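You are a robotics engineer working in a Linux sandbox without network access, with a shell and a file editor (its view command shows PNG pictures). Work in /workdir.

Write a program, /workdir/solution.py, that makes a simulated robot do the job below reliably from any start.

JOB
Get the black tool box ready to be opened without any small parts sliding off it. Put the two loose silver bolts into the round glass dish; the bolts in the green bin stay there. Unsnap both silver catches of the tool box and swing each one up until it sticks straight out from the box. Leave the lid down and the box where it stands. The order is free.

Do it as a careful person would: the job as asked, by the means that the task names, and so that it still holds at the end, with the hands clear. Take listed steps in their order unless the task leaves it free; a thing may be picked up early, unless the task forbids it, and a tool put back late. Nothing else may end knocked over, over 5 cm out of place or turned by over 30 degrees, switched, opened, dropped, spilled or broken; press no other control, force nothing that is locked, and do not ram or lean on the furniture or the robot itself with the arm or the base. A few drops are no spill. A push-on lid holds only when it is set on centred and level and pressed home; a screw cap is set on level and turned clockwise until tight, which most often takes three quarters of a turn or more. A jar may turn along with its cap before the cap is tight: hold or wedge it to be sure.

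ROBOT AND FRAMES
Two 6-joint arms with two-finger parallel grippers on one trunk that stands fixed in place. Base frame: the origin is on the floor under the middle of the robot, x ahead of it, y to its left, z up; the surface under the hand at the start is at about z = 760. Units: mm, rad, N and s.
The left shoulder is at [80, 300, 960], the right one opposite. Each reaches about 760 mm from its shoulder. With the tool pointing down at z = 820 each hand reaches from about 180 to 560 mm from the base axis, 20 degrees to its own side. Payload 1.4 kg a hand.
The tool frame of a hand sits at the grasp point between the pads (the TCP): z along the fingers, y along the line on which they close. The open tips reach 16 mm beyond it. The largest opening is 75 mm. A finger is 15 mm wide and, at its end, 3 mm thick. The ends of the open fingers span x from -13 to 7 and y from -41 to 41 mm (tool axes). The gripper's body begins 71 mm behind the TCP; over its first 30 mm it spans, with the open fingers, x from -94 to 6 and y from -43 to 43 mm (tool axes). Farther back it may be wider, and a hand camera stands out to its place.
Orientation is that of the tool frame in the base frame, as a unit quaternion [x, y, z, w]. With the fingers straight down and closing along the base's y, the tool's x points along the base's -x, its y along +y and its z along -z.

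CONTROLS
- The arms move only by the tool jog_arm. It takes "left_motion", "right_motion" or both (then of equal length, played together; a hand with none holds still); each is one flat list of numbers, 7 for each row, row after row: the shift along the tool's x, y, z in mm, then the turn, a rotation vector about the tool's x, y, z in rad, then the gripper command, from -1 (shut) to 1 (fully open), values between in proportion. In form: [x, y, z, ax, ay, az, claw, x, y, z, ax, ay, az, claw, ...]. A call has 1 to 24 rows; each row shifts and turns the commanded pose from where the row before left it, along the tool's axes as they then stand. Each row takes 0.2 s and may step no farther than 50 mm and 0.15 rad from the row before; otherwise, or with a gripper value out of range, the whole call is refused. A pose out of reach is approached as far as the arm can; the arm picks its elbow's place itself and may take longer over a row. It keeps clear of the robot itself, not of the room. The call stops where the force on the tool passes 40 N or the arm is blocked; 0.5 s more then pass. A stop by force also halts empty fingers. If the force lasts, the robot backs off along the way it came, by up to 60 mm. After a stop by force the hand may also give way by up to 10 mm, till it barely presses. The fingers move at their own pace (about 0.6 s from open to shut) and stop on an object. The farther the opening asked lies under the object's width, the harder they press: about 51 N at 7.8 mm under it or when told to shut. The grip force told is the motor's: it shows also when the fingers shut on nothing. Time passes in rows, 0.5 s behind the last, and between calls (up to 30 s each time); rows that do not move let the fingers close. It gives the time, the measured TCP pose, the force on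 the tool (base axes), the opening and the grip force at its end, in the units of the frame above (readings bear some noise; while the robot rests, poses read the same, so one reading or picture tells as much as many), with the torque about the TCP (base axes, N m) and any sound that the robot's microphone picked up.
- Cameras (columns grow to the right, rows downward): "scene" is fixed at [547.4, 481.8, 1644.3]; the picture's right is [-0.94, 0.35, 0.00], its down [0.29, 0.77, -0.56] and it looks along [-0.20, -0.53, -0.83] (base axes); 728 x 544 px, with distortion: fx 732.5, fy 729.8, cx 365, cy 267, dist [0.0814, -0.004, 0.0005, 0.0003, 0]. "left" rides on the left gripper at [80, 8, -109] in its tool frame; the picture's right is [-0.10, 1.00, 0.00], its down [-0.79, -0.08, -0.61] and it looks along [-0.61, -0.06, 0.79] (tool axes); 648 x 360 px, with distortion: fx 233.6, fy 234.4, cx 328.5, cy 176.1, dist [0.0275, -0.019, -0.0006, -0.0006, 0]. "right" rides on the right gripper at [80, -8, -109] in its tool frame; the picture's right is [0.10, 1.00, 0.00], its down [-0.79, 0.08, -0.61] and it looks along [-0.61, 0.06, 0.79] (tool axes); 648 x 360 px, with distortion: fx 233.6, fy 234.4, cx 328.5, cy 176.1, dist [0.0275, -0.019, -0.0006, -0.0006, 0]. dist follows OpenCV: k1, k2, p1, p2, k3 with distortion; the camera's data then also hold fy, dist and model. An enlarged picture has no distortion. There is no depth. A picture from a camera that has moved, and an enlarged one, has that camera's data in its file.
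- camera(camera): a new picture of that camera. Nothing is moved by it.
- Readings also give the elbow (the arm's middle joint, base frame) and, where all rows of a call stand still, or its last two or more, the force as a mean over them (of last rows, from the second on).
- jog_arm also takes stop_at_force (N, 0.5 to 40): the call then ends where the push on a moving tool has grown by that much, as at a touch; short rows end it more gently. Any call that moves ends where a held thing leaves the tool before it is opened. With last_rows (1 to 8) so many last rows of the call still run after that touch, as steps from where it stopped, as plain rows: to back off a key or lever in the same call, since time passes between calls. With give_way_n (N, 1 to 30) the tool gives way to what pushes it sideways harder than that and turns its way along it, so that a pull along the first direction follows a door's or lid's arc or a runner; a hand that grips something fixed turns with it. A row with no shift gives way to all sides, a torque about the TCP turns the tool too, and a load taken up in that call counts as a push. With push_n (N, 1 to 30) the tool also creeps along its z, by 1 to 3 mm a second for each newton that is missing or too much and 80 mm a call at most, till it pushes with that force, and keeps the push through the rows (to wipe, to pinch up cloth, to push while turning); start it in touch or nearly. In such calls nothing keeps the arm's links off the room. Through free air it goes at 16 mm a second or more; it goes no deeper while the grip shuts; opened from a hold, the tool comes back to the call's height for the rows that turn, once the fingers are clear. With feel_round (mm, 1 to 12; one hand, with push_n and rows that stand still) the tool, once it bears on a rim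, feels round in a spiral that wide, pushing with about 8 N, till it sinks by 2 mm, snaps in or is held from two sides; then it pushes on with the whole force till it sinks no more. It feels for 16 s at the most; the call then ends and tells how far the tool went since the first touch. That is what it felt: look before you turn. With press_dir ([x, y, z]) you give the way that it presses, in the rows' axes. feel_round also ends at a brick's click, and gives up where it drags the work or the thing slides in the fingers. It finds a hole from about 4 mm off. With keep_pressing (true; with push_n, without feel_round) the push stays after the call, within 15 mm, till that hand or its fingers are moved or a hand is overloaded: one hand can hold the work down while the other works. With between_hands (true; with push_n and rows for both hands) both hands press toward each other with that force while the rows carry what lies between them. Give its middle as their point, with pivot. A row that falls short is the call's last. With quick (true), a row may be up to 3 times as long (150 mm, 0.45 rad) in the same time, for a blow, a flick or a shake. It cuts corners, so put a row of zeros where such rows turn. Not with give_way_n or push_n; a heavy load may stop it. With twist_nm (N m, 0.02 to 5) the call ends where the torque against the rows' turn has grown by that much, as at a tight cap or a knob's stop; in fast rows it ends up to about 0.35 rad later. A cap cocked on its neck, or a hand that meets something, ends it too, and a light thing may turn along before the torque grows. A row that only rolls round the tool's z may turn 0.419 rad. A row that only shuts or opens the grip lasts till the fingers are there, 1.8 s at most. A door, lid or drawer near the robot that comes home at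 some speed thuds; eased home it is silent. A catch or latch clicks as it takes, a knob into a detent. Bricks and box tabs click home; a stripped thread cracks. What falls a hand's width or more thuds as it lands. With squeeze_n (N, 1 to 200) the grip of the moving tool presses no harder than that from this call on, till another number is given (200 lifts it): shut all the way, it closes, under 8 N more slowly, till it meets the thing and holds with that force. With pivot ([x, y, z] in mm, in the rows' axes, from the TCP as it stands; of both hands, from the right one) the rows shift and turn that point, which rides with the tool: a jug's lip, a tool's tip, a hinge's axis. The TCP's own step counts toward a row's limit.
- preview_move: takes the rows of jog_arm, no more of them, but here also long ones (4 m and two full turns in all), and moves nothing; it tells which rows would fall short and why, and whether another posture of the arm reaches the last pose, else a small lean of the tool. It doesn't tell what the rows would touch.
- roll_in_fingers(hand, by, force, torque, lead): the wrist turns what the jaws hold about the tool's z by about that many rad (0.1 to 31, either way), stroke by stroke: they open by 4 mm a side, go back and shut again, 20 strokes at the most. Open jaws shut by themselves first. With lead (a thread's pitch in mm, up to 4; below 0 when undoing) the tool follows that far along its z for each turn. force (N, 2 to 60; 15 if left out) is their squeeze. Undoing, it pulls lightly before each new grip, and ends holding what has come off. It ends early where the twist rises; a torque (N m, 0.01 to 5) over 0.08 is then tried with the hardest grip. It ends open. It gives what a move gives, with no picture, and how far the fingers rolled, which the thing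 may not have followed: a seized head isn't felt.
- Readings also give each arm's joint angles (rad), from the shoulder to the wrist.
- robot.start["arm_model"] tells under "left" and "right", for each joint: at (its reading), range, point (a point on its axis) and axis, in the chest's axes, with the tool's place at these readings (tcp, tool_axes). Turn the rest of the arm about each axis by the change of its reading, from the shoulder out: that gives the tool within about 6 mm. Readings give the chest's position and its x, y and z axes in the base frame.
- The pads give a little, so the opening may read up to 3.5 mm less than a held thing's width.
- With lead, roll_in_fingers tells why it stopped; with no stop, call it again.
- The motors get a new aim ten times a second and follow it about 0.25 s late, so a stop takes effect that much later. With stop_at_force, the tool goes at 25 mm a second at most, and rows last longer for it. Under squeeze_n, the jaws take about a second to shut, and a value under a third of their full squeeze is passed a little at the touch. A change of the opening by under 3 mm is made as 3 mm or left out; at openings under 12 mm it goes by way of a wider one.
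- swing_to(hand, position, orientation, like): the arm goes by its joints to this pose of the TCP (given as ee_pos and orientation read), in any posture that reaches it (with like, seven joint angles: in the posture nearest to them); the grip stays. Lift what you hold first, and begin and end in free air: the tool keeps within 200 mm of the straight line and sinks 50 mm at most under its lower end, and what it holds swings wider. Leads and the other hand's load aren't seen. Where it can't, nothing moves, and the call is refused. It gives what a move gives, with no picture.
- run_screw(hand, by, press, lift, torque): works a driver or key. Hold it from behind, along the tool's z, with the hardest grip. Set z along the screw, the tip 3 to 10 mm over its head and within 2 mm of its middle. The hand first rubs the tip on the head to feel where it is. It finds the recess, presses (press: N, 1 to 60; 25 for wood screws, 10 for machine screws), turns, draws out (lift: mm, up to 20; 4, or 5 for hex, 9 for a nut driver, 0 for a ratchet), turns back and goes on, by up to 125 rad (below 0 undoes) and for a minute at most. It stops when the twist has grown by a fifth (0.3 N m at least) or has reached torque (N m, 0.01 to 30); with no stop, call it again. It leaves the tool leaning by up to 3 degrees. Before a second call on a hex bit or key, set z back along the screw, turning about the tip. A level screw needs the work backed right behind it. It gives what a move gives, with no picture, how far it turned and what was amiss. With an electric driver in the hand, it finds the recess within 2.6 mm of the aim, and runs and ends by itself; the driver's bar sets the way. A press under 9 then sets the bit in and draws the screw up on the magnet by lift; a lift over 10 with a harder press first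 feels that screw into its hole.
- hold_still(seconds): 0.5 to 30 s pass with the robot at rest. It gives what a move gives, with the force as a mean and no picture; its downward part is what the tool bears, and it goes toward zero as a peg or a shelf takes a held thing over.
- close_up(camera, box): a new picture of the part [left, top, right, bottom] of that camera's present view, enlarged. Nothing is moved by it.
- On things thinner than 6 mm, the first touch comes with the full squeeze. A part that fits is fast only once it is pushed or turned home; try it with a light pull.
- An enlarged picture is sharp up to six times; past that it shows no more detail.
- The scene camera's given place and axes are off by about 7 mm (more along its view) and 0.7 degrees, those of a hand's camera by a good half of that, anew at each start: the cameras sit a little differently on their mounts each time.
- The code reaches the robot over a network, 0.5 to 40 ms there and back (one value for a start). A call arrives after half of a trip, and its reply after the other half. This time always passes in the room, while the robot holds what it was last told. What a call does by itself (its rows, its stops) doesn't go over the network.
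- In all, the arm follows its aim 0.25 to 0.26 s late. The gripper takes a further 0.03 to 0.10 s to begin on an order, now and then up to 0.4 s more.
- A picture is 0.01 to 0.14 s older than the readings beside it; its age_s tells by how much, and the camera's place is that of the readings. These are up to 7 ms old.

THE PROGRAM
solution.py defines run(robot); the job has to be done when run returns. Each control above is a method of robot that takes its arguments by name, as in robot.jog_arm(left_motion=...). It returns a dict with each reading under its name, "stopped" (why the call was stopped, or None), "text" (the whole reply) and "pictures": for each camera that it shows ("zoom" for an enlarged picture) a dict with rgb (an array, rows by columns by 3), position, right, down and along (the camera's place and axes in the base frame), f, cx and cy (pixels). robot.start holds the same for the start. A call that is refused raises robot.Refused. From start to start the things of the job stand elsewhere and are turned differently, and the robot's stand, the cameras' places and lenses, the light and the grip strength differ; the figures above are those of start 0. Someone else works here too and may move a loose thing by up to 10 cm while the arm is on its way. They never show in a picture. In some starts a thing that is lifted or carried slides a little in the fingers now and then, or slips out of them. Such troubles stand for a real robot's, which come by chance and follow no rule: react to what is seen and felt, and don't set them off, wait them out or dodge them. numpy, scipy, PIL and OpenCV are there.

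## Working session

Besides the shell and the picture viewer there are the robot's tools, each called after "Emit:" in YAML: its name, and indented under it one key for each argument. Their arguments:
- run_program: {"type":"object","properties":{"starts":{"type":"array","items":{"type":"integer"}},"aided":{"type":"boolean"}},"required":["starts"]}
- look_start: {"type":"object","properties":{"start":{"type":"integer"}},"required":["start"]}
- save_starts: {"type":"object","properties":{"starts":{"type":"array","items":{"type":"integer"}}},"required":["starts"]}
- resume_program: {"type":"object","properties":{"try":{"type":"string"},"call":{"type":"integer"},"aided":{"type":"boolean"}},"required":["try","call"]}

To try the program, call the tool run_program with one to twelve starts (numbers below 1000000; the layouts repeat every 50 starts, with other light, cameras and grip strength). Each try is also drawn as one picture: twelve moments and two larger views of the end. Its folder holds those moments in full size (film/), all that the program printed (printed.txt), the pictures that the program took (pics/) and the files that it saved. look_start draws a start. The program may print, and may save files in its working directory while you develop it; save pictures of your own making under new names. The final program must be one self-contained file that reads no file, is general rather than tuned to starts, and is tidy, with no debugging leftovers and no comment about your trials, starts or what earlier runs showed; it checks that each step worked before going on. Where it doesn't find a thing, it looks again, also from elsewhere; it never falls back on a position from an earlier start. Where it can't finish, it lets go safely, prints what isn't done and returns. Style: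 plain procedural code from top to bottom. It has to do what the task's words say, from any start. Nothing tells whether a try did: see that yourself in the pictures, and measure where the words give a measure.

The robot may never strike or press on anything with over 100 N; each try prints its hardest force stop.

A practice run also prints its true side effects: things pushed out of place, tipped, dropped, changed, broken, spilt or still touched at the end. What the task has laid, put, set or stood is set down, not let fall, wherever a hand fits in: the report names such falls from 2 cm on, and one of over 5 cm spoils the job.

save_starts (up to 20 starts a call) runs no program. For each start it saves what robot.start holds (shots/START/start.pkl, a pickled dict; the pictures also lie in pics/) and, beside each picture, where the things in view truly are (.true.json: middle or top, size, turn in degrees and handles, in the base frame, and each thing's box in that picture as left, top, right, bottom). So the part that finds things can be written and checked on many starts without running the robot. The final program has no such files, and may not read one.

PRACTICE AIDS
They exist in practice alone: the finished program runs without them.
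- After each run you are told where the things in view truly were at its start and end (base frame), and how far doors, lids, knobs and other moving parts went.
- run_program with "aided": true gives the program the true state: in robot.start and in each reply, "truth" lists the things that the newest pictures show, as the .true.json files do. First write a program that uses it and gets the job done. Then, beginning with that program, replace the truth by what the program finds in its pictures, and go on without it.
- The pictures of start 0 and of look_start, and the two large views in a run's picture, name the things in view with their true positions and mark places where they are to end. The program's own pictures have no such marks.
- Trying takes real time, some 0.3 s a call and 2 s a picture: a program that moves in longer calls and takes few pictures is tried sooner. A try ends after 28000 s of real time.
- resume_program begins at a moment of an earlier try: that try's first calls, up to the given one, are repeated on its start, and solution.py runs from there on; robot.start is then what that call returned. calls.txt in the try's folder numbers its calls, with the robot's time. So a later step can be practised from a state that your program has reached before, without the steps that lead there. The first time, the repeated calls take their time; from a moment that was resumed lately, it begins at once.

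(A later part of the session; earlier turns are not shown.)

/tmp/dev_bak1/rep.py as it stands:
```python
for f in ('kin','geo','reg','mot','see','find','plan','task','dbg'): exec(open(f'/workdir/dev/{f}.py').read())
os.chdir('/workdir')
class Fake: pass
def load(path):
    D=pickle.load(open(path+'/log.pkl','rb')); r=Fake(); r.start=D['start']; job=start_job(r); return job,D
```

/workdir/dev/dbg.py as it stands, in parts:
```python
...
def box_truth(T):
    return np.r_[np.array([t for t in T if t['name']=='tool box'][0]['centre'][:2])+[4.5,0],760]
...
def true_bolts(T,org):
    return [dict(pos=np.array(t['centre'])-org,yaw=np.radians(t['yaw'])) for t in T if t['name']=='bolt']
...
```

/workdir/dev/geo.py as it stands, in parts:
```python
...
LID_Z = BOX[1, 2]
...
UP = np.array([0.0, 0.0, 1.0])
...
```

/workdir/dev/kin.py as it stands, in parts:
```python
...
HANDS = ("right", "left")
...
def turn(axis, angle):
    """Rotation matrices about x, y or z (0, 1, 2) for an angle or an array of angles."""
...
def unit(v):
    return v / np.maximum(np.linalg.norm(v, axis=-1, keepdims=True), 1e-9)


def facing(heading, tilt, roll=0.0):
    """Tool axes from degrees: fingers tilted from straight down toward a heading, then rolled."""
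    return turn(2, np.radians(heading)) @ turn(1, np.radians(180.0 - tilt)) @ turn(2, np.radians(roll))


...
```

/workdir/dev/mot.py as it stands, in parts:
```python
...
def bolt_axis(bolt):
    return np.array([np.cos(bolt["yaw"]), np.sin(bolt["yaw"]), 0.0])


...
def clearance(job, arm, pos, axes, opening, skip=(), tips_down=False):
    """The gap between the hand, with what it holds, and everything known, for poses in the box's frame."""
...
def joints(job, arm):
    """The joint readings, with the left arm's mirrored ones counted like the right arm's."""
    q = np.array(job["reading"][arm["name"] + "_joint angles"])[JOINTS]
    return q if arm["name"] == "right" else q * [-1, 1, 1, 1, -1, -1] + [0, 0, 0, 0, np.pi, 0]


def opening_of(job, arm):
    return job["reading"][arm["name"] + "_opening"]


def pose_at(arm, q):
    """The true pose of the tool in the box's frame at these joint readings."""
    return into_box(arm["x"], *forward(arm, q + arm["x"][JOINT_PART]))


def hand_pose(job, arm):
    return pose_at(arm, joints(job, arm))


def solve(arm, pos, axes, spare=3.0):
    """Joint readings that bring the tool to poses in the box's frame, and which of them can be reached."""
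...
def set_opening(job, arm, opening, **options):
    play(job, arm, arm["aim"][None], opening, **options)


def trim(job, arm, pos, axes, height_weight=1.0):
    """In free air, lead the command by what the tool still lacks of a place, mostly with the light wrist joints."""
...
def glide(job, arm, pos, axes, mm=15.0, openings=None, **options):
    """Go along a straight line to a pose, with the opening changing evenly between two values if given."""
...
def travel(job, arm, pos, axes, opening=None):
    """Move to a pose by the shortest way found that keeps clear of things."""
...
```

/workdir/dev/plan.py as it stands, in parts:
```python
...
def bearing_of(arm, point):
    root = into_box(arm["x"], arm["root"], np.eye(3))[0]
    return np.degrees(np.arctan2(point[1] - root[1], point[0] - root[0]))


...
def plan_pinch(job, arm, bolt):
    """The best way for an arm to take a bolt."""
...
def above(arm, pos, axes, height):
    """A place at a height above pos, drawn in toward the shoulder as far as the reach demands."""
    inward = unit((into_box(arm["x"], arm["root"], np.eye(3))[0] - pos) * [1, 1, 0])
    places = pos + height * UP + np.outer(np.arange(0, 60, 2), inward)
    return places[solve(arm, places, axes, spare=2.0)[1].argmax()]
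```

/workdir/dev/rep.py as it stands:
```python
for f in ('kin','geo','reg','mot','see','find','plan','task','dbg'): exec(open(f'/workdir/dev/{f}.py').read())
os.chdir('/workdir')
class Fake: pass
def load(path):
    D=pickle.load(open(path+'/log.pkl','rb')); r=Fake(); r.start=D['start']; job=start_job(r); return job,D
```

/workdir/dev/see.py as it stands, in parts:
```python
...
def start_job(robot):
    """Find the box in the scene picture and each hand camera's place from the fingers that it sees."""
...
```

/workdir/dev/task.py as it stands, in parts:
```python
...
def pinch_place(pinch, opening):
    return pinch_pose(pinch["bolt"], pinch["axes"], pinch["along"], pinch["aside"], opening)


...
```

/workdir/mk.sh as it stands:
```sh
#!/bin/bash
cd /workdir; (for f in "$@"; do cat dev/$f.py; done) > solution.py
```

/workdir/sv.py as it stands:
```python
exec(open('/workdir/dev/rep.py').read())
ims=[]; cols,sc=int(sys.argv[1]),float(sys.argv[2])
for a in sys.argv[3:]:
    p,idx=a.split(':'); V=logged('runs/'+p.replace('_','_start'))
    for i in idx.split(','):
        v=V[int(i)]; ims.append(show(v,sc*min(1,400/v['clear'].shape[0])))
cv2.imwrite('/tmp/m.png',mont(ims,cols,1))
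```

```bash
cd /workdir; for s in 26 34; do echo == $s; grep -v "catch\|work" runs/018_start$s/notes.txt | cut -c1-150 | head -42; done
```

```text
== 26
 15.3 dish locate_dish #3 [-116.8 -338.8   -1.8] 1.00
 16.8 bolts find_loose_bolts #4 [59 -123 y131 s0.94 r0.64 f0.40] [-70 -78 y210 s0.87 r0.49 f0.24] [-8 -55 y93 s0.49 r0.15 f0.09]
 16.8 pinch r c0.4 t46 sl0 sk1 s-0 a0 op34 J5 3 J6 -1 gap41/12
 30.2 bolts hover_over #5 [-60 -73 y210 s0.81 r0.83 f0.15]
 39.3 take True 8.3
 46.8 dish carry_to_dish #6 [-117.9 -338.2   -0.7] 0.97
 52.9 down [ 0.6  0.4 -0.9] tilt 42
 55.8 dish count_laid #7 [-117.9 -338.3   -1.8] 1.00
 55.8 bolts count_laid #8 [-120 -351 y212 s1.08 r0.98 f0.24] [-140 -306 y36 s0.23 r0.12 f0.05]
 61.0 bolts find_loose_bolts #9 [59 -123 y132 s0.94 r0.62 f0.37] [-8 -51 y92 s0.50 r0.15 f0.02] [-23 -9 y91 s0.37 r0.09 f0.02]
 61.0 pinch r c6.8 t64 sl52 sk16 s7 a-0 op42 J5 18 J6 68 gap15/6
 71.0 bolts hover_over #10 [62 -127 y131 s0.99 r1.00 f0.13]
 81.8 take False 42.2
 86.4 bolts find_loose_bolts #11 [78 -109 y102 s1.00 r0.45 f0.47] [-8 -58 y91 s0.47 r0.12 f0.02] [-93 155 y98 s0.31 r0.06 f0.03]
 86.4 pinch r c9.9 t75 sl40 sk45 s-1 a-1 op44 J5 -20 J6 -49 gap6/7
 96.9 bolts hover_over #12 [72 -112 y97 s0.76 r0.08 f0.18] [80 -101 y100 s0.67 r0.65 f0.07]
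109.5 take False 43.6
114.5 bolts find_loose_bolts #13 [92 -109 y59 s0.88 r0.20 f0.35] [-9 -39 y271 s0.50 r0.14 f0.03]
114.5 pinch r c20.6 t75 sl50 sk12 s-4 a-3 op33 J5 -0 J6 -55 gap4/6
127.9 bolts hover_over #14 
127.9 hover False
133.4 bolts find_loose_bolts #15 [92 -109 y59 s0.88 r0.21 f0.36] [-9 -34 y271 s0.47 r0.12 f0.00] [-9 43 y236 s0.41 r0.08 f0.09]
133.4 pinch r c19.9 t75 sl51 sk14 s-4 a-2 op38 J5 2 J6 -55 gap3/7
143.8 bolts hover_over #16 
143.8 hover False
149.3 bolts find_loose_bolts #17 [92 -109 y59 s0.87 r0.20 f0.35] [-8 -40 y269 s0.48 r0.13 f0.00]
149.3 pinch r c20.4 t75 sl49 sk14 s-5 a-3 op33 J5 0 J6 -53 gap4/6
162.4 bolts hover_over #18 
162.4 hover False
167.9 bolts find_loose_bolts #19 [92 -109 y59 s0.87 r0.20 f0.34] [-19 -48 y88 s0.37 r0.18 f0.01] [-65 212 y280 s0.16 r0.05 f0.04]
167.9 pinch r c20.6 t75 sl50 sk12 s-4 a-3 op33 J5 -0 J6 -54 gap4/6
182.0 bolts hover_over #20 
182.0 hover False
187.5 bolts find_loose_bolts #21 [92 -109 y59 s0.86 r0.20 f0.34] [-7 -58 y94 s0.48 r0.13 f0.00]
187.5 pinch r c20.3 t75 sl50 sk13 s-5 a-2 op41 J5 0 J6 -54 gap3/8
200.6 bolts hover_over #22 
200.6 hover False
205.9 bolts find_loose_bolts #23 [92 -109 y59 s0.87 r0.21 f0.36] [-19 -52 y89 s0.41 r0.22 f0.03]
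205.9 pinch r c20.7 t75 sl49 sk13 s-4 a-3 op35 J5 -0 J6 -53 gap4/7
218.7 bolts hover_over #24 
218.7 hover False
224.1 bolts find_loose_bolts #25 [92 -109 y59 s0.88 r0.20 f0.35] [-8 -46 y93 s0.48 r0.14 f0.01] [-94 152 y95 s0.41 r0.06 f0.07]
== 34
 14.9 dish locate_dish #3 [-105.4 -330.5    2.7] 1.00
 16.4 bolts find_loose_bolts #4 [-19 -143 y293 s1.06 r0.95 f0.21] [50 -81 y353 s0.95 r0.45 f0.34] [-7 -2 y89 s0.51 r0.09 f0.02] [-5 -43 y88 s0.49 r0.0
 16.4 pinch r c2.6 t44 sl37 sk5 s-3 a-0 op37 J5 22 J6 82 gap34/8
 29.7 bolts hover_over #5 [-19 -145 y292 s1.00 r0.29 f0.41]
 39.4 take True 8.2
 47.8 dish carry_to_dish #6 [-100.4 -330.4   -0.9] 0.80
 54.7 down [ 3.  -0.5  3.6] tilt 25
 56.8 dish count_laid #7 [-101.6 -329.4   -1.2] 1.00
 56.8 bolts count_laid #8 [-96 -317 y344 s0.91 r0.70 f0.32] [-126 -299 y36 s0.27 r0.05 f0.05]
 62.2 bolts find_loose_bolts #9 [50 -81 y353 s0.96 r0.46 f0.34] [-7 -2 y89 s0.51 r0.08 f0.02]
 62.2 pinch r c9.1 t65 sl53 sk14 s6 a-1 op40 J5 2 J6 60 gap14/6
 72.5 bolts hover_over #10 [62 -81 y354 s0.67 r0.19 f0.08]
 85.0 take False 40.2
 89.6 bolts find_loose_bolts #11 [53 -67 y12 s0.78 r0.08 f0.36] [-7 -2 y90 s0.52 r0.07 f0.03]
 89.6 pinch r c34.5 t66 sl53 sk25 s1 a-3 op38 J5 -5 J6 56 gap13/4
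102.1 bolts hover_over #12 [64 -63 y13 s0.68 r0.10 f0.10]
109.0 take False 37.8
113.5 bolts find_loose_bolts #13 [53 -67 y12 s0.78 r0.09 f0.36] [-7 -2 y90 s0.51 r0.07 f0.03]
113.5 pinch r c37.2 t67 sl54 sk24 s1 a-3 op42 J5 -7 J6 57 gap12/6
127.0 bolts hover_over #14 [65 -63 y12 s0.72 r0.10 f0.14]
135.3 take False 42.1
139.9 bolts find_loose_bolts #15 [53 -67 y12 s0.76 r0.09 f0.36] [-7 -3 y90 s0.50 r0.06 f0.01]
139.9 pinch r c41.8 t65 sl53 sk28 s1 a-2 op41 J5 -2 J6 58 gap13/4
152.6 bolts hover_over #16 [63 -64 y13 s0.70 r0.12 f0.16]
159.2 take False 41.0
163.7 bolts find_loose_bolts #17 [53 -67 y14 s0.77 r0.09 f0.37] [-7 -3 y90 s0.50 r0.05 f0.03]
163.7 pinch r c47.9 t66 sl53 sk27 s2 a-4 op40 J5 -5 J6 57 gap13/5
176.2 bolts hover_over #18 [63 -63 y13 s0.71 r0.10 f0.12]
181.3 take False 40.2
186.1 bolts find_loose_bolts #19 [53 -67 y14 s0.76 r0.10 f0.35] [-7 -3 y90 s0.50 r0.06 f0.01]
186.1 pinch r c52.4 t66 sl54 sk29 s3 a-4 op39 J5 -4 J6 58 gap13/4
198.7 bolts hover_over #20 [64 -65 y17 s0.72 r0.11 f0.14]
204.6 take False 39.0
209.2 bolts find_loose_bolts #21 [53 -67 y14 s0.76 r0.09 f0.37] [-7 -4 y89 s0.50 r0.05 f0.02]
209.2 pinch r c56.0 t66 sl55 sk30 s2 a-3 op40 J5 -4 J6 59 gap12/4
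221.4 bolts hover_over #22 [60 -65 y15 s0.73 r0.09 f0.13]
234.2 take False 40.2
239.0 bolts find_loose_bolts #23 [44 -52 y353 s0.69 r0.32 f0.07] [11 -65 y260 s0.48 r0.07 f0.01]
239.0 pinch r c19.7 t67 sl55 sk1 s-2 a-1 op33 J5 -13 J6 56 gap7/4
259.3 take False 33.1
264.1 bolts find_loose_bolts #25 [48 -58 y10 s0.68 r0.33 f0.06] [50 -46 y5 s0.67 r0.07 f0.24]
264.1 pinch r c53.9 t67 sl55 sk21 s1 a-1 op32 J5 -9 J6 57 gap10/3
```

```bash
cd /workdir && for s in 5 24; do echo == $s; grep -v "catch\|work" runs/018_start$s/notes.txt | cut -c1-150 | head -50; done
```

```text
== 5
 15.7 dish locate_dish #3 [ -58.8 -272.     4.1] 0.80
 17.3 bolts find_loose_bolts #4 [-21 -101 y295 s1.08 r0.99 f0.20] [58 -125 y221 s1.01 r0.63 f0.33]
 17.3 pinch r c0.8 t72 sl2 sk0 s-2 a-0 op35 J5 -25 J6 -15 gap9/12
 30.2 bolts hover_over #5 
 30.2 hover False
 35.4 bolts find_loose_bolts #6 [-21 -101 y295 s1.10 r0.98 f0.22] [58 -125 y221 s1.01 r0.63 f0.31]
 35.4 pinch r c0.8 t72 sl2 sk0 s-2 a-0 op34 J5 -24 J6 -15 gap8/12
 58.7 take True 8.5
 66.2 dish carry_to_dish #8 [ -49.3 -268.9    0.2] 0.65
 73.2 down [2.2 0.1 1.7] tilt 57
 77.2 bolts find_loose_bolts #9 [-21 -101 y295 s1.11 r0.98 f0.21]
 77.2 pinch r c3.1 t72 sl20 sk28 s-2 a-0 op34 J5 -62 J6 -60 gap13/8
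 86.3 bolts hover_over #10 [-24 -87 y295 s0.90 r0.99 f0.01]
 97.5 take True 8.5
107.6 dish carry_to_dish #11 [ -50.6 -270.8   -0.3] 0.74
114.7 down [0.6 0.5 3.3] tilt 53
118.5 bolts find_loose_bolts #12 
118.5 travel False find_loose_bolts
118.5 travel False find_loose_bolts
118.5 travel False find_loose_bolts
== 24
 16.0 dish locate_dish #3 [ -87.2 -386.5   -0.3] 1.00
 17.6 bolts find_loose_bolts #4 [-59 -42 y225 s1.06 r0.70 f0.34] [58 -32 y310 s0.92 r0.83 f0.26]
 17.6 pinch r c0.3 t35 sl2 sk0 s1 a0 op33 J5 -3 J6 -7 gap25/12
 30.2 bolts hover_over #5 [-45 -27 y230 s0.74 r0.95 f0.06]
 30.2 hover False
 36.0 bolts find_loose_bolts #6 [-59 -42 y225 s1.06 r0.69 f0.34] [59 -33 y310 s0.92 r0.83 f0.26]
 36.0 pinch r c0.3 t35 sl0 sk0 s1 a-0 op34 J5 -4 J6 -6 gap25/12
 48.4 bolts hover_over #7 [-56 -40 y224 s0.83 r0.10 f0.15]
 59.1 take True 8.4
 67.5 dish carry_to_dish #8 [ -89.8 -384.6   -2.2] 0.92
 74.2 down [ 0.9 -0.4 -1.1] tilt 30
 77.7 dish count_laid #9 [ -86.8 -386.6   -1. ] 1.00
 77.7 bolts count_laid #10 [-83 -395 y243 s0.90 r0.72 f0.23]
 81.7 bolts find_loose_bolts #11 [59 -33 y310 s0.92 r0.83 f0.25]
 81.7 pinch r c5.3 t50 sl48 sk10 s9 a-0 op43 J5 -2 J6 76 gap8/7
 91.0 bolts hover_over #12 [64 -33 y311 s0.79 r0.69 f0.14] [53 -40 y311 s0.59 r0.12 f0.05]
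102.2 take False 43.8
106.6 bolts find_loose_bolts #13 [73 -11 y331 s0.79 r0.50 f0.18]
106.6 pinch r c6.6 t60 sl45 sk28 s7 a-0 op40 J5 -4 J6 53 gap10/6
116.2 bolts hover_over #14 [81 -10 y326 s0.68 r0.19 f0.08]
129.2 take False 40.0
133.8 bolts find_loose_bolts #15 [78 8 y352 s0.88 r0.25 f0.37]
133.8 pinch r c10.9 t64 sl51 sk17 s-1 a-1 op35 J5 -15 J6 53 gap5/5
142.9 bolts hover_over #16 [103 0 y328 s0.52 r0.08 f0.04]
142.9 hover False
148.3 bolts find_loose_bolts #17 [78 8 y352 s0.88 r0.25 f0.37]
148.3 pinch r c10.9 t65 sl50 sk18 s-1 a-1 op34 J5 -14 J6 52 gap5/5
157.7 bolts hover_over #18 
157.7 hover False
162.7 bolts find_loose_bolts #19 [78 8 y352 s0.88 r0.25 f0.37]
162.7 pinch r c10.6 t64 sl50 sk18 s-2 a-1 op36 J5 -15 J6 51 gap5/5
172.0 bolts hover_over #20 [85 11 y352 s0.72 r0.08 f0.21]
184.3 take False 36.0
189.1 bolts find_loose_bolts #21 [78 26 y7 s0.81 r0.19 f0.37]
189.1 pinch l c0.6 t44 sl7 sk1 s4 a0 op34 J5 -11 J6 -21 gap20/11
210.6 bolts hover_over #25 [78 27 y8 s0.64 r0.06 f0.19]
222.5 take True 8.1
236.7 down [1.2 0.2 1.5] tilt 47
240.2 bolts find_loose_bolts #27 [-78 -20 y316 s1.01 r0.99 f0.23]
240.2 pinch r c1.1 t34 sl22 sk5 s-1 a-0 op34 J5 24 J6 83 gap47/9
249.1 bolts hover_over #28 [-74 -20 y318 s1.18 r0.94 f0.48]
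259.5 take True 8.1
268.6 dish carry_to_dish #29 [ -89.2 -385.1   -0.5] 0.85
275.9 down [ 0.2 -0.4 -1.5] tilt 29
279.6 dish count_laid #30 [ -87.4 -387.    -1. ] 1.00
279.6 bolts count_laid #31 [-84 -395 y243 s0.93 r0.74 f0.28] [-106 -375 y62 s0.88 r0.74 f0.24]
```

```bash
cd /workdir && python3 sv.py 2 1.1 018_24:5,7,12 018_26:5,10 018_34:10
```

```text
(no output)
```

View /tmp/m.png

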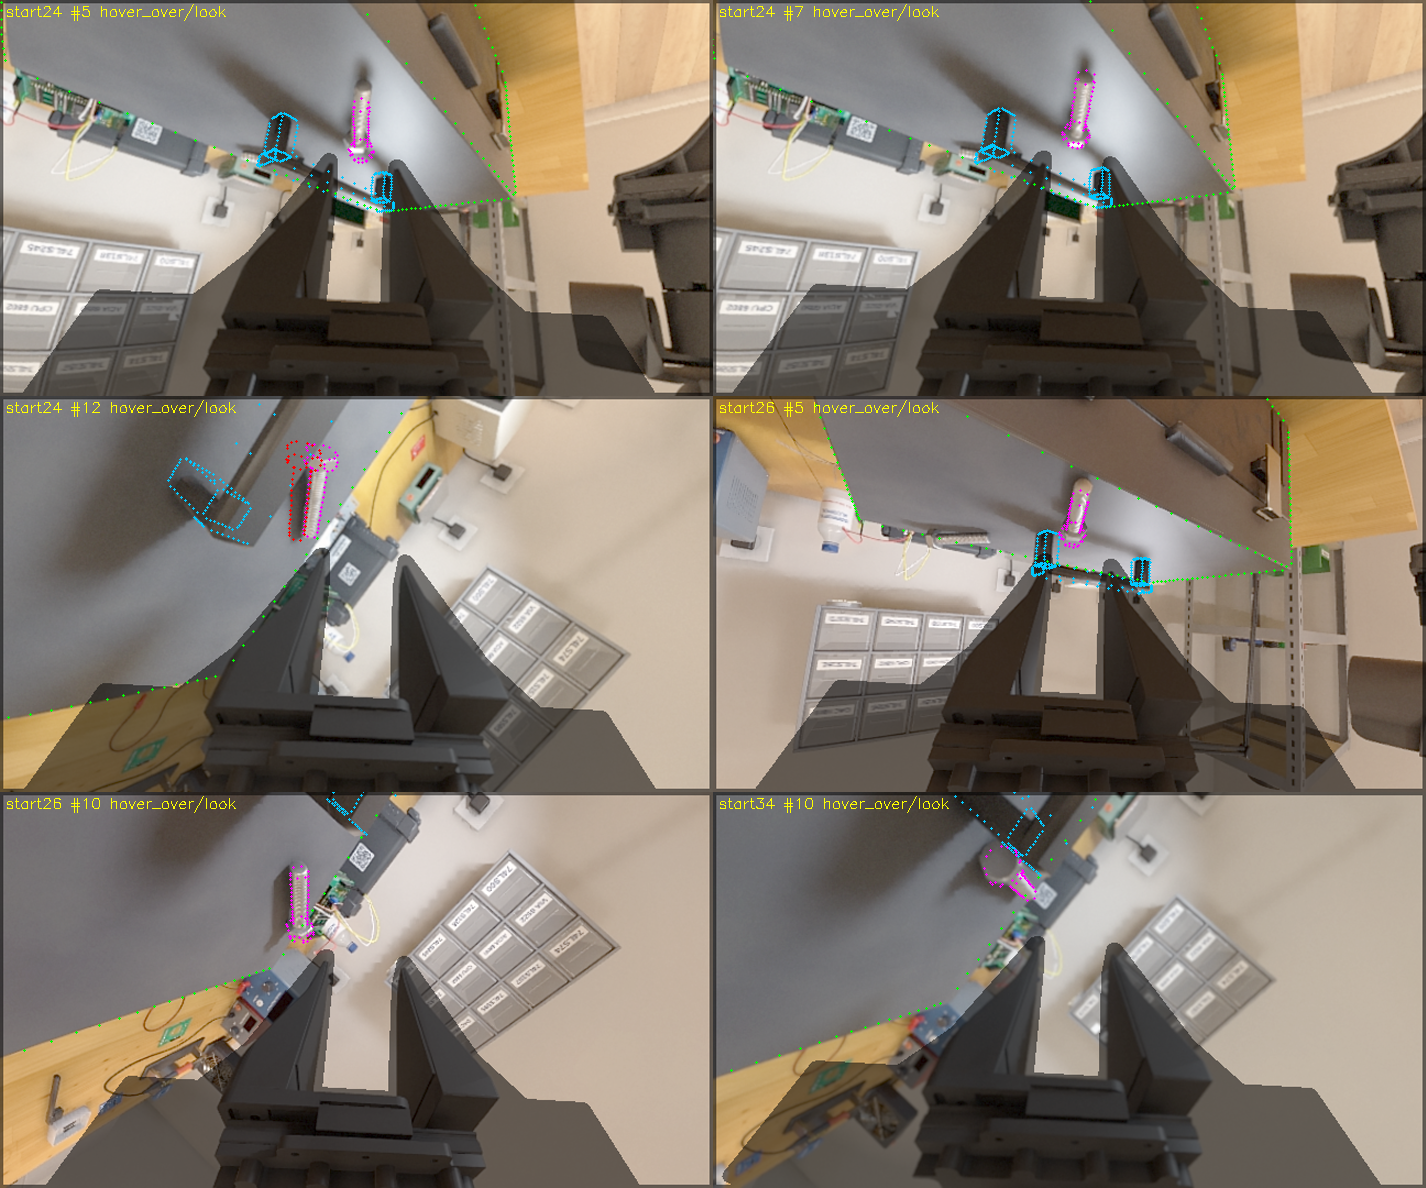

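```bash
cd /workdir && cat > /tmp/t21.py <<'E'
exec(open('/workdir/dev/rep.py').read())
for r in sys.argv[1:]:
    job,D=load('runs/'+r); org=box_truth(D['start']['truth']); L=D['log']
    M=[m for m in D['mov'] if m['tag'].startswith('take_bolt')]
    last=None; n=0
    for m in M:
        l=[l for l in L if l['read']['t']<m['t'] and l['cam']==m['h'] and 'x' in l][-1]
        if l is not last:
            last=l; n+=1
            if n>3: break
            ls=[l for l in L if l['read']['t']<m['t'] and l['cam']=='scene'][-1]
            TB=true_bolts(ls['truth'],box_truth(ls['truth'])); print(r,'t',m['t'])
        arm=job[m['h']]; arm['x']=l['x']; pos,axes=pose_at(arm,m['q']); pc,ac=pose_at(arm,m['path'][-1])
        b=min(TB,key=lambda b:np.linalg.norm(b['pos']-pos))
        close=axes[:,1]*np.sign(axes[2,1]); side=unit(close*[1,1,0]); n_=np.cross(UP,bolt_axis(b)); n_*=np.sign(n_@side)
        cx=7 if axes[2,0]<0 else -6
        P=pos+axes@[cx,0,16]-close*m['op']/2; Pc=pc+ac@[cx,0,16]-close*m['op']/2
        print('  %-16s op %4.1f sl %2.0f low corner: across %5.1f along %5.1f h %5.1f | cmd across %5.1f h %5.1f'%(m['tag'][9:],m['op'],np.degrees(np.arcsin(close[2])),(P-b['pos'])@n_,(P-b['pos'])@bolt_axis(b),P[2]-LID_Z,(Pc-b['pos'])@n_,Pc[2]-LID_Z))
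E
python3 /tmp/t21.py 018_start26 018_start24 018_start34 | grep -v trim
```

```text
018_start26 t 32.5
                   op 35.0 sl  0 low corner: across -19.2 along   1.8 h  17.4 | cmd across -19.4 h  16.0
                   op 35.0 sl  0 low corner: across -17.5 along -10.1 h  -1.8 | cmd across -19.4 h -11.0
                   op 14.0 sl  0 low corner: across  -7.4 along  -9.0 h  -1.8 | cmd across  -8.9 h -11.0
                   op 14.0 sl  0 low corner: across  -7.4 along  -9.0 h  -1.8 | cmd across  -8.9 h -11.0
                   op  8.3 sl  0 low corner: across  -5.5 along  -8.2 h  -2.4 | cmd across  -6.0 h -11.0
                   op  8.3 sl  0 low corner: across  -5.7 along  14.2 h  40.2 | cmd across  -6.4 h  45.0
018_start26 t 73.0
                   op 41.9 sl 52 low corner: across -11.2 along   2.8 h  27.5 | cmd across -11.9 h  18.5
                   op 41.8 sl 53 low corner: across  -8.8 along   0.5 h   0.9 | cmd across -12.6 h  -9.4
                   op 13.5 sl 52 low corner: across  -1.8 along   1.8 h   0.8 | cmd across  -4.4 h  -9.3
                   op 13.5 sl 53 low corner: across  -0.6 along   1.5 h   1.0 | cmd across  -4.4 h -10.9
                   op  0.0 sl 52 low corner: across   2.5 along   3.4 h   3.6 | cmd across  -0.5 h  -5.5
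                   op 42.0 sl 55 low corner: across  -2.1 along   1.2 h   0.9 | cmd across -11.9 h -22.7
                   op 42.2 sl 52 low corner: across -13.1 along   3.8 h  43.3 | cmd across -14.6 h  33.8
018_start26 t 100.3
                   op 44.0 sl 40 low corner: across -14.2 along   6.8 h  29.2 | cmd across -13.4 h  17.9
                   op 44.0 sl 41 low corner: across -10.7 along   8.9 h   0.9 | cmd across -13.0 h  -8.2
                   op 14.3 sl 41 low corner: across  -4.5 along   2.5 h   1.5 | cmd across  -5.2 h  -8.1
                   op 14.3 sl 41 low corner: across  -4.3 along   2.5 h   2.0 | cmd across  -5.2 h  -9.4
                   op  0.0 sl 41 low corner: across   1.5 along  -1.5 h   9.6 | cmd across  -1.4 h  -4.8
                   op 43.5 sl 42 low corner: across  -5.8 along   6.0 h   1.3 | cmd across -12.2 h -19.5
                   op 43.6 sl 41 low corner: across -14.3 along   7.5 h  44.7 | cmd across -14.9 h  37.0
018_start24 t 51.1
                   op 33.9 sl  0 low corner: across -16.0 along   2.2 h   4.3 | cmd across -16.5 h  16.1
                   op 33.9 sl  0 low corner: across -17.0 along  -0.0 h  -1.0 | cmd across -17.4 h  -9.4
                   op 14.5 sl  0 low corner: across  -7.8 along  -1.7 h  -1.3 | cmd across  -7.7 h  -9.4
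                   op 14.5 sl  0 low corner: across  -7.7 along  -1.7 h  -1.3 | cmd across  -7.7 h  -9.4
                   op  8.4 sl  0 low corner: across  -4.7 along  -1.6 h  -1.9 | cmd across  -4.7 h  -9.4
                   op  8.4 sl  0 low corner: across  -3.2 along  11.7 h  47.6 | cmd across  -2.4 h  46.5
018_start24 t 93.6
                   op 42.9 sl 49 low corner: across  -9.9 along  14.2 h  22.9 | cmd across  -9.4 h  18.2
                   op 42.9 sl 50 low corner: across  -1.0 along  15.9 h   3.3 | cmd across  -6.9 h  -9.2
                   op 14.2 sl 51 low corner: across   9.0 along  13.2 h   5.6 | cmd across   2.1 h  -9.0
                   op 14.2 sl 51 low corner: across   8.9 along  13.2 h   4.3 | cmd across   2.1 h -10.5
                   op  0.0 sl 50 low corner: across  11.1 along  11.4 h   6.2 | cmd across   6.5 h  -5.0
                   op 43.5 sl 53 low corner: across   5.8 along  14.6 h   3.6 | cmd across  -6.2 h -22.5
                   op 43.8 sl 49 low corner: across -17.0 along  13.0 h  44.6 | cmd across -17.4 h  34.3
018_start24 t 119.1
                   op 40.6 sl 45 low corner: across -14.2 along  16.1 h  22.6 | cmd across -11.3 h  18.0
                   op 40.6 sl 46 low corner: across  -1.6 along  19.4 h   4.3 | cmd across  -5.9 h  -9.3
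                   op 13.9 sl 46 low corner: across   5.1 along  13.3 h   4.9 | cmd across   1.8 h  -8.9
                   op 13.9 sl 46 low corner: across   5.7 along  13.6 h   4.1 | cmd across   1.9 h -10.3
                   op  0.0 sl 47 low corner: across   9.1 along  10.1 h   5.4 | cmd across   5.9 h  -5.3
                   op 40.0 sl 49 low corner: across   6.4 along  15.3 h   4.7 | cmd across  -4.9 h -20.3
                   op 40.0 sl 46 low corner: across -12.9 along   7.6 h  44.6 | cmd across -14.8 h  36.2
018_start34 t 32.0
                   op 37.8 sl 37 low corner: across -15.7 along  -1.9 h  23.6 | cmd across -12.5 h  17.6
                   op 37.8 sl 39 low corner: across  -5.7 along   0.3 h   1.5 | cmd across  -8.9 h  -7.3
                   op 13.7 sl 39 low corner: across   4.2 along   0.8 h   1.5 | cmd across   0.3 h  -6.8
                   op 13.7 sl 39 low corner: across   4.2 along   0.8 h   1.5 | cmd across   0.3 h  -8.0
                   op  8.2 sl 40 low corner: across   6.8 along   0.4 h   2.9 | cmd across   2.5 h  -6.2
                   op  8.2 sl 38 low corner: across  -6.3 along   1.4 h  50.3 | cmd across  -5.6 h  49.9
018_start34 t 74.7
                   op 39.8 sl 53 low corner: across -13.9 along   1.8 h  23.2 | cmd across -11.5 h  18.4
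                   op 39.8 sl 53 low corner: across  -7.9 along   8.3 h   4.5 | cmd across  -6.2 h -10.0
                   op 14.4 sl 54 low corner: across   0.6 along  11.2 h   6.3 | cmd across   1.3 h -10.2
                   op 14.4 sl 54 low corner: across   1.6 along   9.9 h   4.8 | cmd across   1.3 h -11.8
                   op  0.0 sl 54 low corner: across   4.3 along  11.1 h   5.4 | cmd across   5.5 h  -6.0
                   op 39.8 sl 55 low corner: across  -0.1 along  11.4 h   4.3 | cmd across  -5.7 h -22.3
                   op 40.2 sl 52 low corner: across  -8.4 along  -3.0 h  12.9 | cmd across -11.6 h  34.2
018_start34 t 105.7
                   op 37.8 sl 53 low corner: across -12.1 along  -6.9 h  24.0 | cmd across -10.0 h  18.3
                   op 37.8 sl 53 low corner: across -10.7 along  -9.1 h  16.0 | cmd across  -6.7 h  15.6
                   op 37.8 sl 52 low corner: across -11.2 along -13.7 h  22.2 | cmd across  -7.5 h  33.7
```

```bash
cd /workdir && sed -n 38,56p runs/018_start26/calls.txt | cut -c1-150; python3 -c "
import pickle,numpy as np
s=pickle.load(open('shots/0/start.pkl','rb')); m=s['arm_model']['right']; print(np.degrees(m['range']).round()); print(s.keys())"; cat dev/e9.py
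```

```text
38 70.0 s jog_arm
39 71.0 s hold_still
40 71.0 s camera
41 73.0 s jog_arm
42 73.7 s jog_arm
43 75.5 s jog_arm
44 77.6 s jog_arm
45 78.3 s jog_arm
46 79.2 s jog_arm
47 80.1 s jog_arm
48 81.8 s jog_arm
49 85.6 s jog_arm
50 86.4 s jog_arm
51 86.5 s close_up
52 95.9 s jog_arm
53 96.9 s hold_still
54 96.9 s camera
55 100.3 s jog_arm
56 101.0 s jog_arm
[[-148.  173.]
 [ -88.  118.]
 [   0.    0.]
 [   2.  175.]
 [ -88.   88.]
 [   2.  178.]
 [-118.  118.]]
dict_keys(['stopped', 'text', 't', 'left_ee_pos', 'left_orientation', 'left_force', 'left_wrist_torque', 'left_opening', 'left_grasp_force', 'left_joint angles', 'left_elbow', 'right_ee_pos', 'right_orientation', 'right_force', 'right_wrist_torque', 'right_opening', 'right_grasp_force', 'right_joint angles', 'right_elbow', 'chest position', 'chest axes', 'pictures', 'arm_model'])
def _run(robot):
    job=start_job(robot); rng=np.random.default_rng(5); arm=job['right']; calibrate(job,arm); n=0
    P=[]
    while len(P)<26:
        target=np.array([-60,-70,130])+rng.normal(0,25,3); axes=facing(bearing_of(arm,target)+rng.uniform(-55,55),rng.uniform(10,65),rng.uniform(-110,110))
        pos=target-rng.uniform(280,380)*unit(axes@[-.55,0,1])-axes@arm['lens']; q,ok=solve(arm,pos,axes,10)
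        if ok and clearance(job,arm,pos,axes,75)>30 and (pos+axes@arm['lens'])[0]<-130 and (pos+axes@arm['lens'])[2]>200 and np.linalg.norm(forward(arm,q)[0][:2]-arm['root'][:2])>300: P.append((q,pos,axes))
    while P:
        k=np.argmin([np.abs(p[0]-arm['aim']).sum() for p in P]); q,pos,axes=P.pop(k)
        if travel(job,arm,pos,axes,75): look(job,arm)
```

```bash
cd /workdir && cat > dev/res.py <<'E'
import pickle
np.set_printoptions(precision=1,suppress=True,linewidth=200)
class Fake: pass
def resume_job(robot,path):
    D=pickle.load(open('/workdir/runs/'+path+'/log.pkl','rb')); r=Fake(); r.start=D['start']; job=start_job(r)
    job['robot']=robot; job['reading']=robot.start; t=robot.start['t']+.3
    for h in HANDS:
        arm=job[h]; L=[l for l in D['log'] if l['cam']==h and 'x' in l and l['read']['t']<=t]; M=[m for m in D['mov'] if m['h']==h and m['t']<=t]
        if L:
            arm['x']=L[-1]['x'].copy(); arm['calibrated']=True
            arm['cov']=L[-1].get('cov',np.diag(np.r_[1,1,.5,.002,[.002]*6,.5,.5,.5,[.002]*3]**2))
        arm['aim']=M[-1]['path'][-1] if M else joints(job,arm)
        op=opening_of(job,arm); arm['opening']=op
    L=[l for l in D['log'] if l['cam']=='scene' and l['read']['t']<=t]
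    if L: job['bolts']=[b for b in L[-1].get('found',[]) if b['score']>.68]
    L=[l for l in D['log'] if 'dish' in l and l['read']['t']<=t]
    if L: job['dish']=L[-1]['dish'][0]
    return job
SNAP=[]
def snap(job,arm,tag,box=(265,95,385,185)):
    r=job['robot'].close_up(camera=arm['name'],box=list(box)); im=np.ascontiguousarray(r['pictures']['zoom']['rgb'][...,::-1])
    im=np.uint8(255*(im/255.)**.6); im=cv2.resize(im,(400,300),interpolation=cv2.INTER_AREA); cv2.putText(im,tag,(4,14),0,.5,(0,255,255),1); SNAP.append(im)
    ims=SNAP+[im*0]*(-len(SNAP)%4); cv2.imwrite('snaps.png',np.vstack([np.hstack(ims[i:i+4]) for i in range(0,len(ims),4)]))
    return r
def corner(job,arm,b):
    pos,axes=hand_pose(job,arm); close=axes[:,1]*np.sign(axes[2,1]); n=np.cross(UP,bolt_axis(b)); n*=np.sign(n@close)
    P=pos+axes@[7 if axes[2,0]<0 else -6,0,16]-close*opening_of(job,arm)/2
    return 'op%.1f x%.1f a%.1f h%.1f'%(opening_of(job,arm),(P-b['pos'])@n,(P-b['pos'])@bolt_axis(b),P[2]-LID_Z)
E
cat > dev/e10.py <<'E'
def run(robot):
    job=resume_job(robot,'018_start26'); arm=job['right']; b=job['bolts'][0]
    P=plan_pinch(job,arm,b); axes=P['axes']; op=P['opening']; print(P['cost'],op)
    travel(job,arm,above(arm,pinch_place(P,op),axes,45),axes,op)
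    near=above(arm,pinch_place(P,op),axes,16); glide(job,arm,near,axes,10); trim(job,arm,near,axes,.1); snap(job,arm,corner(job,arm,b))
    press=11*UP
    glide(job,arm,pinch_place(P,op)-press,axes,5); snap(job,arm,corner(job,arm,b))
    for o in (28,22,17,14):
        glide(job,arm,pinch_place(P,o)-press,axes,5,(arm['opening'],o)); snap(job,arm,corner(job,arm,b))
    glide(job,arm,pinch_place(P,10)-press,axes,5)
    set_opening(job,arm,10.5); snap(job,arm,corner(job,arm,b))
    set_opening(job,arm,0,squeeze_n=6); snap(job,arm,corner(job,arm,b))
    glide(job,arm,above(arm,pinch_place(P,10),axes,25),axes,5); snap(job,arm,corner(job,arm,b))
E
./mk.sh kin geo reg mot see find plan task res e10
```

```text
(no output)
```

Emit:
resume_program:
  try: "018_start26"
  call: 40
  aided: true

```text
start 26: the program ran to its end; ended at 90 s after 23 calls; force stops 0; side effects: none; picture: runs/019_start26/film.png
truly, at the start (base frame, mm): bolt middle [739.0, -22.0, 945.0], turned 131.0 degrees; glass dish middle [559.0, -239.0, 772.0], turned 159.0 degrees; bolt middle [610.0, 23.0, 945.0], turned -151.0 degrees; right tool box catch middle [569.0, -12.0, 870.0], turned to -0.0 degrees (shut 0.0, open 100.0); left tool box catch middle [569.0, 212.0, 870.0], turned to -0.0 degrees (shut 0.0, open 100.0); tool box lid middle [679.0, 100.0, 925.0], turned to -0.0 degrees (shut 0.0, open 105.0); tool box middle [675.0, 100.0, 820.0], turned -90.0 degrees; debug probe middle [778.0, -254.0, 764.0], turned -90.0 degrees
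truly, at the end (base frame, mm): bolt middle [749.0, -13.0, 945.0], turned 129.0 degrees; glass dish middle [559.0, -239.0, 772.0], turned 159.0 degrees; bolt middle [560.0, -251.0, 773.0], turned -149.0 degrees; right tool box catch middle [570.0, -12.0, 870.0], turned to -0.0 degrees (shut 0.0, open 100.0); left tool box catch middle [569.0, 212.0, 870.0], turned to -0.0 degrees (shut 0.0, open 100.0); tool box lid middle [679.0, 100.0, 925.0], turned to -0.0 degrees (shut 0.0, open 105.0); long white jumper wire middle [877.0, -68.0, 864.0]; orange jumper wire middle [859.0, -99.0, 849.0]; pink jumper wire middle [879.0, -73.0, 859.0]; pink wire connector middle [918.0, -55.0, 892.0], turned -90.0 degrees; small logic chip middle [904.0, -108.0, 886.0], turned -90.0 degrees; yellow jumper wire middle [941.0, -50.0, 942.0]; tool box middle [676.0, 100.0, 820.0], turned -90.0 degrees; white jumper wire middle [950.0, -57.0, 940.0]; blue jumper cap middle [940.0, -55.0, 888.0], turned -90.0 degrees; blue jumper cap middle [943.0, -56.0, 888.0], turned -90.0 degrees
truly, parts that move: right tool box catch turns from 0 (shut) to 100 (open) degrees: -0 at the start, -0 to -0 on the way, -0 at the end; left tool box catch turns from 0 (shut) to 100 (open) degrees: -0 at the start, -0 to -0 on the way, -0 at the end; tool box lid turns from 0 (shut) to 105 (open) degrees: -0 at the start, -0 to -0 on the way, -0 at the end
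6.673379650881329 38.29174577344584
```

View /workdir/runs/019_start26/snaps.png

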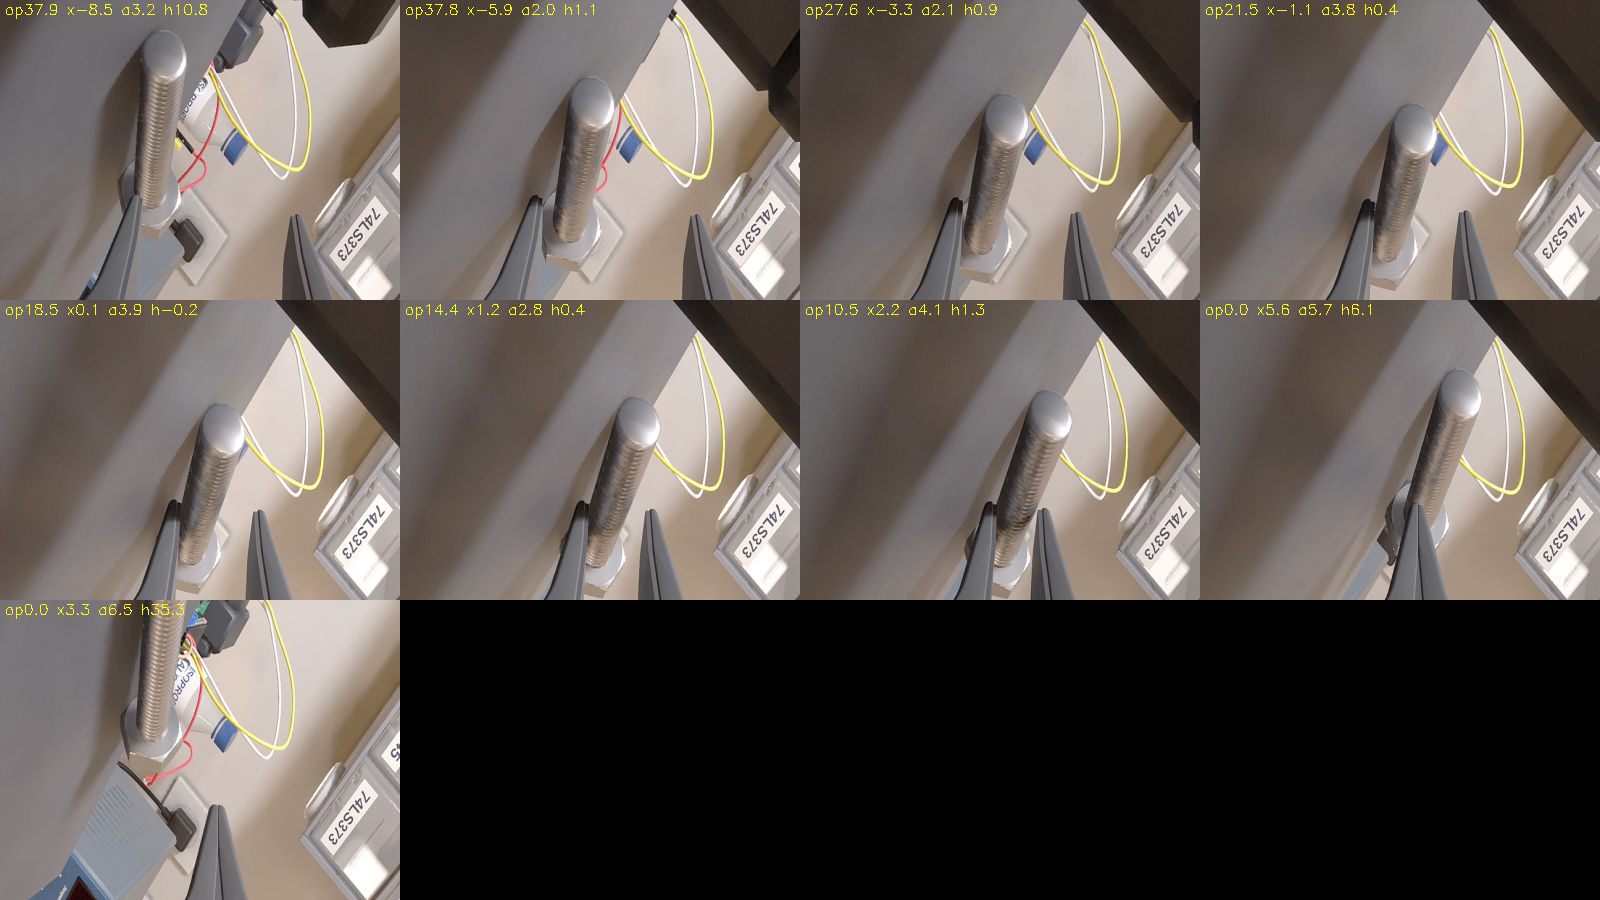

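```bash
cd /workdir && cat > dev/e11.py <<'E'
def truth_bolt(r,near):
    org=np.array([679.5,100,760.]); B=[dict(pos=np.array(t['centre'])-org,yaw=np.radians(t['yaw'])) for t in r['truth'] if t['name']=='bolt']
    return min(B,key=lambda b:np.linalg.norm(b['pos']-near))
def run(robot):
    job=resume_job(robot,'018_start26'); arm=job['right']; b=job['bolts'][0]
    for trial,(beyond,press,roll) in enumerate(((14,6,90),(14,14,90),(6,10,90))):
        d=turn(2,np.radians(bearing_of(arm,b['pos'])))[:,0]
        tip=b['pos']-4*bolt_axis(b)+beyond*d; tip[2]=LID_Z+8
        for tilt in range(40,80):
            axes=facing(bearing_of(arm,tip)-8,tilt,-roll); pos=tip-16*axes[:,2]
            if solve(arm,pos,axes,3)[1] and solve(arm,pos+20*UP,axes,1)[1]: break
        print('tilt',tilt,'clear',clearance(job,arm,pos,axes,0,[b],True))
        travel(job,arm,above(arm,pos,axes,45),axes,0)
        glide(job,arm,pos+18*UP,axes,10); trim(job,arm,pos+18*UP,axes,.1)
        glide(job,arm,pos-press*UP,axes,5)
        for k in range(4):
            if k: glide(job,arm,pos-press*UP-k*15*d,axes,5)
            r=snap(job,arm,'%d %s'%(k,(hand_pose(job,arm)[0]-pos).round()),(245,80,405,200)); t=truth_bolt(r,b['pos']); print(k,t['pos'],np.degrees(t['yaw']).round())
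        glide(job,arm,pos+45*UP-45*d,axes,10); b.update(t)
E
./mk.sh kin geo reg mot see find plan task res e11
```

```text
(no output)
```

Emit:
resume_program:
  try: "018_start26"
  call: 40
  aided: true

```text
start 26: the program ran to its end; ended at 112 s after 44 calls; force stops 0; side effects: none; picture: runs/020_start26/film.png
truly, at the start (base frame, mm): bolt middle [739.0, -22.0, 945.0], turned 131.0 degrees; glass dish middle [559.0, -239.0, 772.0], turned 159.0 degrees; bolt middle [610.0, 23.0, 945.0], turned -151.0 degrees; right tool box catch middle [569.0, -12.0, 870.0], turned to -0.0 degrees (shut 0.0, open 100.0); left tool box catch middle [569.0, 212.0, 870.0], turned to -0.0 degrees (shut 0.0, open 100.0); tool box lid middle [679.0, 100.0, 925.0], turned to -0.0 degrees (shut 0.0, open 105.0); tool box middle [675.0, 100.0, 820.0], turned -90.0 degrees; debug probe middle [778.0, -254.0, 764.0], turned -90.0 degrees
truly, at the end (base frame, mm): bolt middle [741.0, -20.0, 945.0], turned 130.0 degrees; glass dish middle [559.0, -239.0, 772.0], turned 159.0 degrees; bolt middle [560.0, -251.0, 773.0], turned -149.0 degrees; right tool box catch middle [570.0, -12.0, 870.0], turned to -0.0 degrees (shut 0.0, open 100.0); left tool box catch middle [570.0, 212.0, 870.0], turned to -0.0 degrees (shut 0.0, open 100.0); tool box lid middle [679.0, 100.0, 925.0], turned to -0.0 degrees (shut 0.0, open 105.0); orange jumper wire middle [859.0, -99.0, 849.0]; long white jumper wire middle [877.0, -68.0, 864.0]; pink jumper wire middle [879.0, -73.0, 859.0]; tool box middle [676.0, 100.0, 820.0], turned -90.0 degrees; black jumper cap middle [896.0, -94.0, 888.0], turned -90.0 degrees; black jumper cap middle [896.0, -110.0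, 888.0], turned -90.0 degrees; small logic chip middle [904.0, -108.0, 886.0], turned -90.0 degrees; yellow jumper wire middle [941.0, -50.0, 942.0]; purple wire middle [882.0, -67.0, 802.0]; white jumper wire middle [950.0, -57.0, 940.0]
truly, parts that move: right tool box catch turns from 0 (shut) to 100 (open) degrees: -0 at the start, -0 to -0 on the way, -0 at the end; left tool box catch turns from 0 (shut) to 100 (open) degrees: -0 at the start, -0 to -0 on the way, -0 at the end; tool box lid turns from 0 (shut) to 105 (open) degrees: -0 at the start, -0 to -0 on the way, -0 at the end
tilt 68 clear -0.5387255464032705
0 [  59.5 -122.   185. ] 131.0
1 [  59.5 -122.   185. ] 131.0
2 [  60.5 -121.   185. ] 130.0
3 [  60.5 -121.   185. ] 130.0
tilt 69 clear -2.8950196994674613
0 [  60.5 -121.   185. ] 130.0
1 [  60.5 -121.   185. ] 130.0
2 [  60.5 -121.   185. ] 130.0
3 [  60.5 -121.   185. ] 130.0
tilt 66 clear 3.0781813038595587
0 [  60.5 -121.   185. ] 130.0
1 [  60.5 -121.   185. ] 130.0
2 [  61.5 -120.   185. ] 130.0
3 [  61.5 -120.   185. ] 130.0
```

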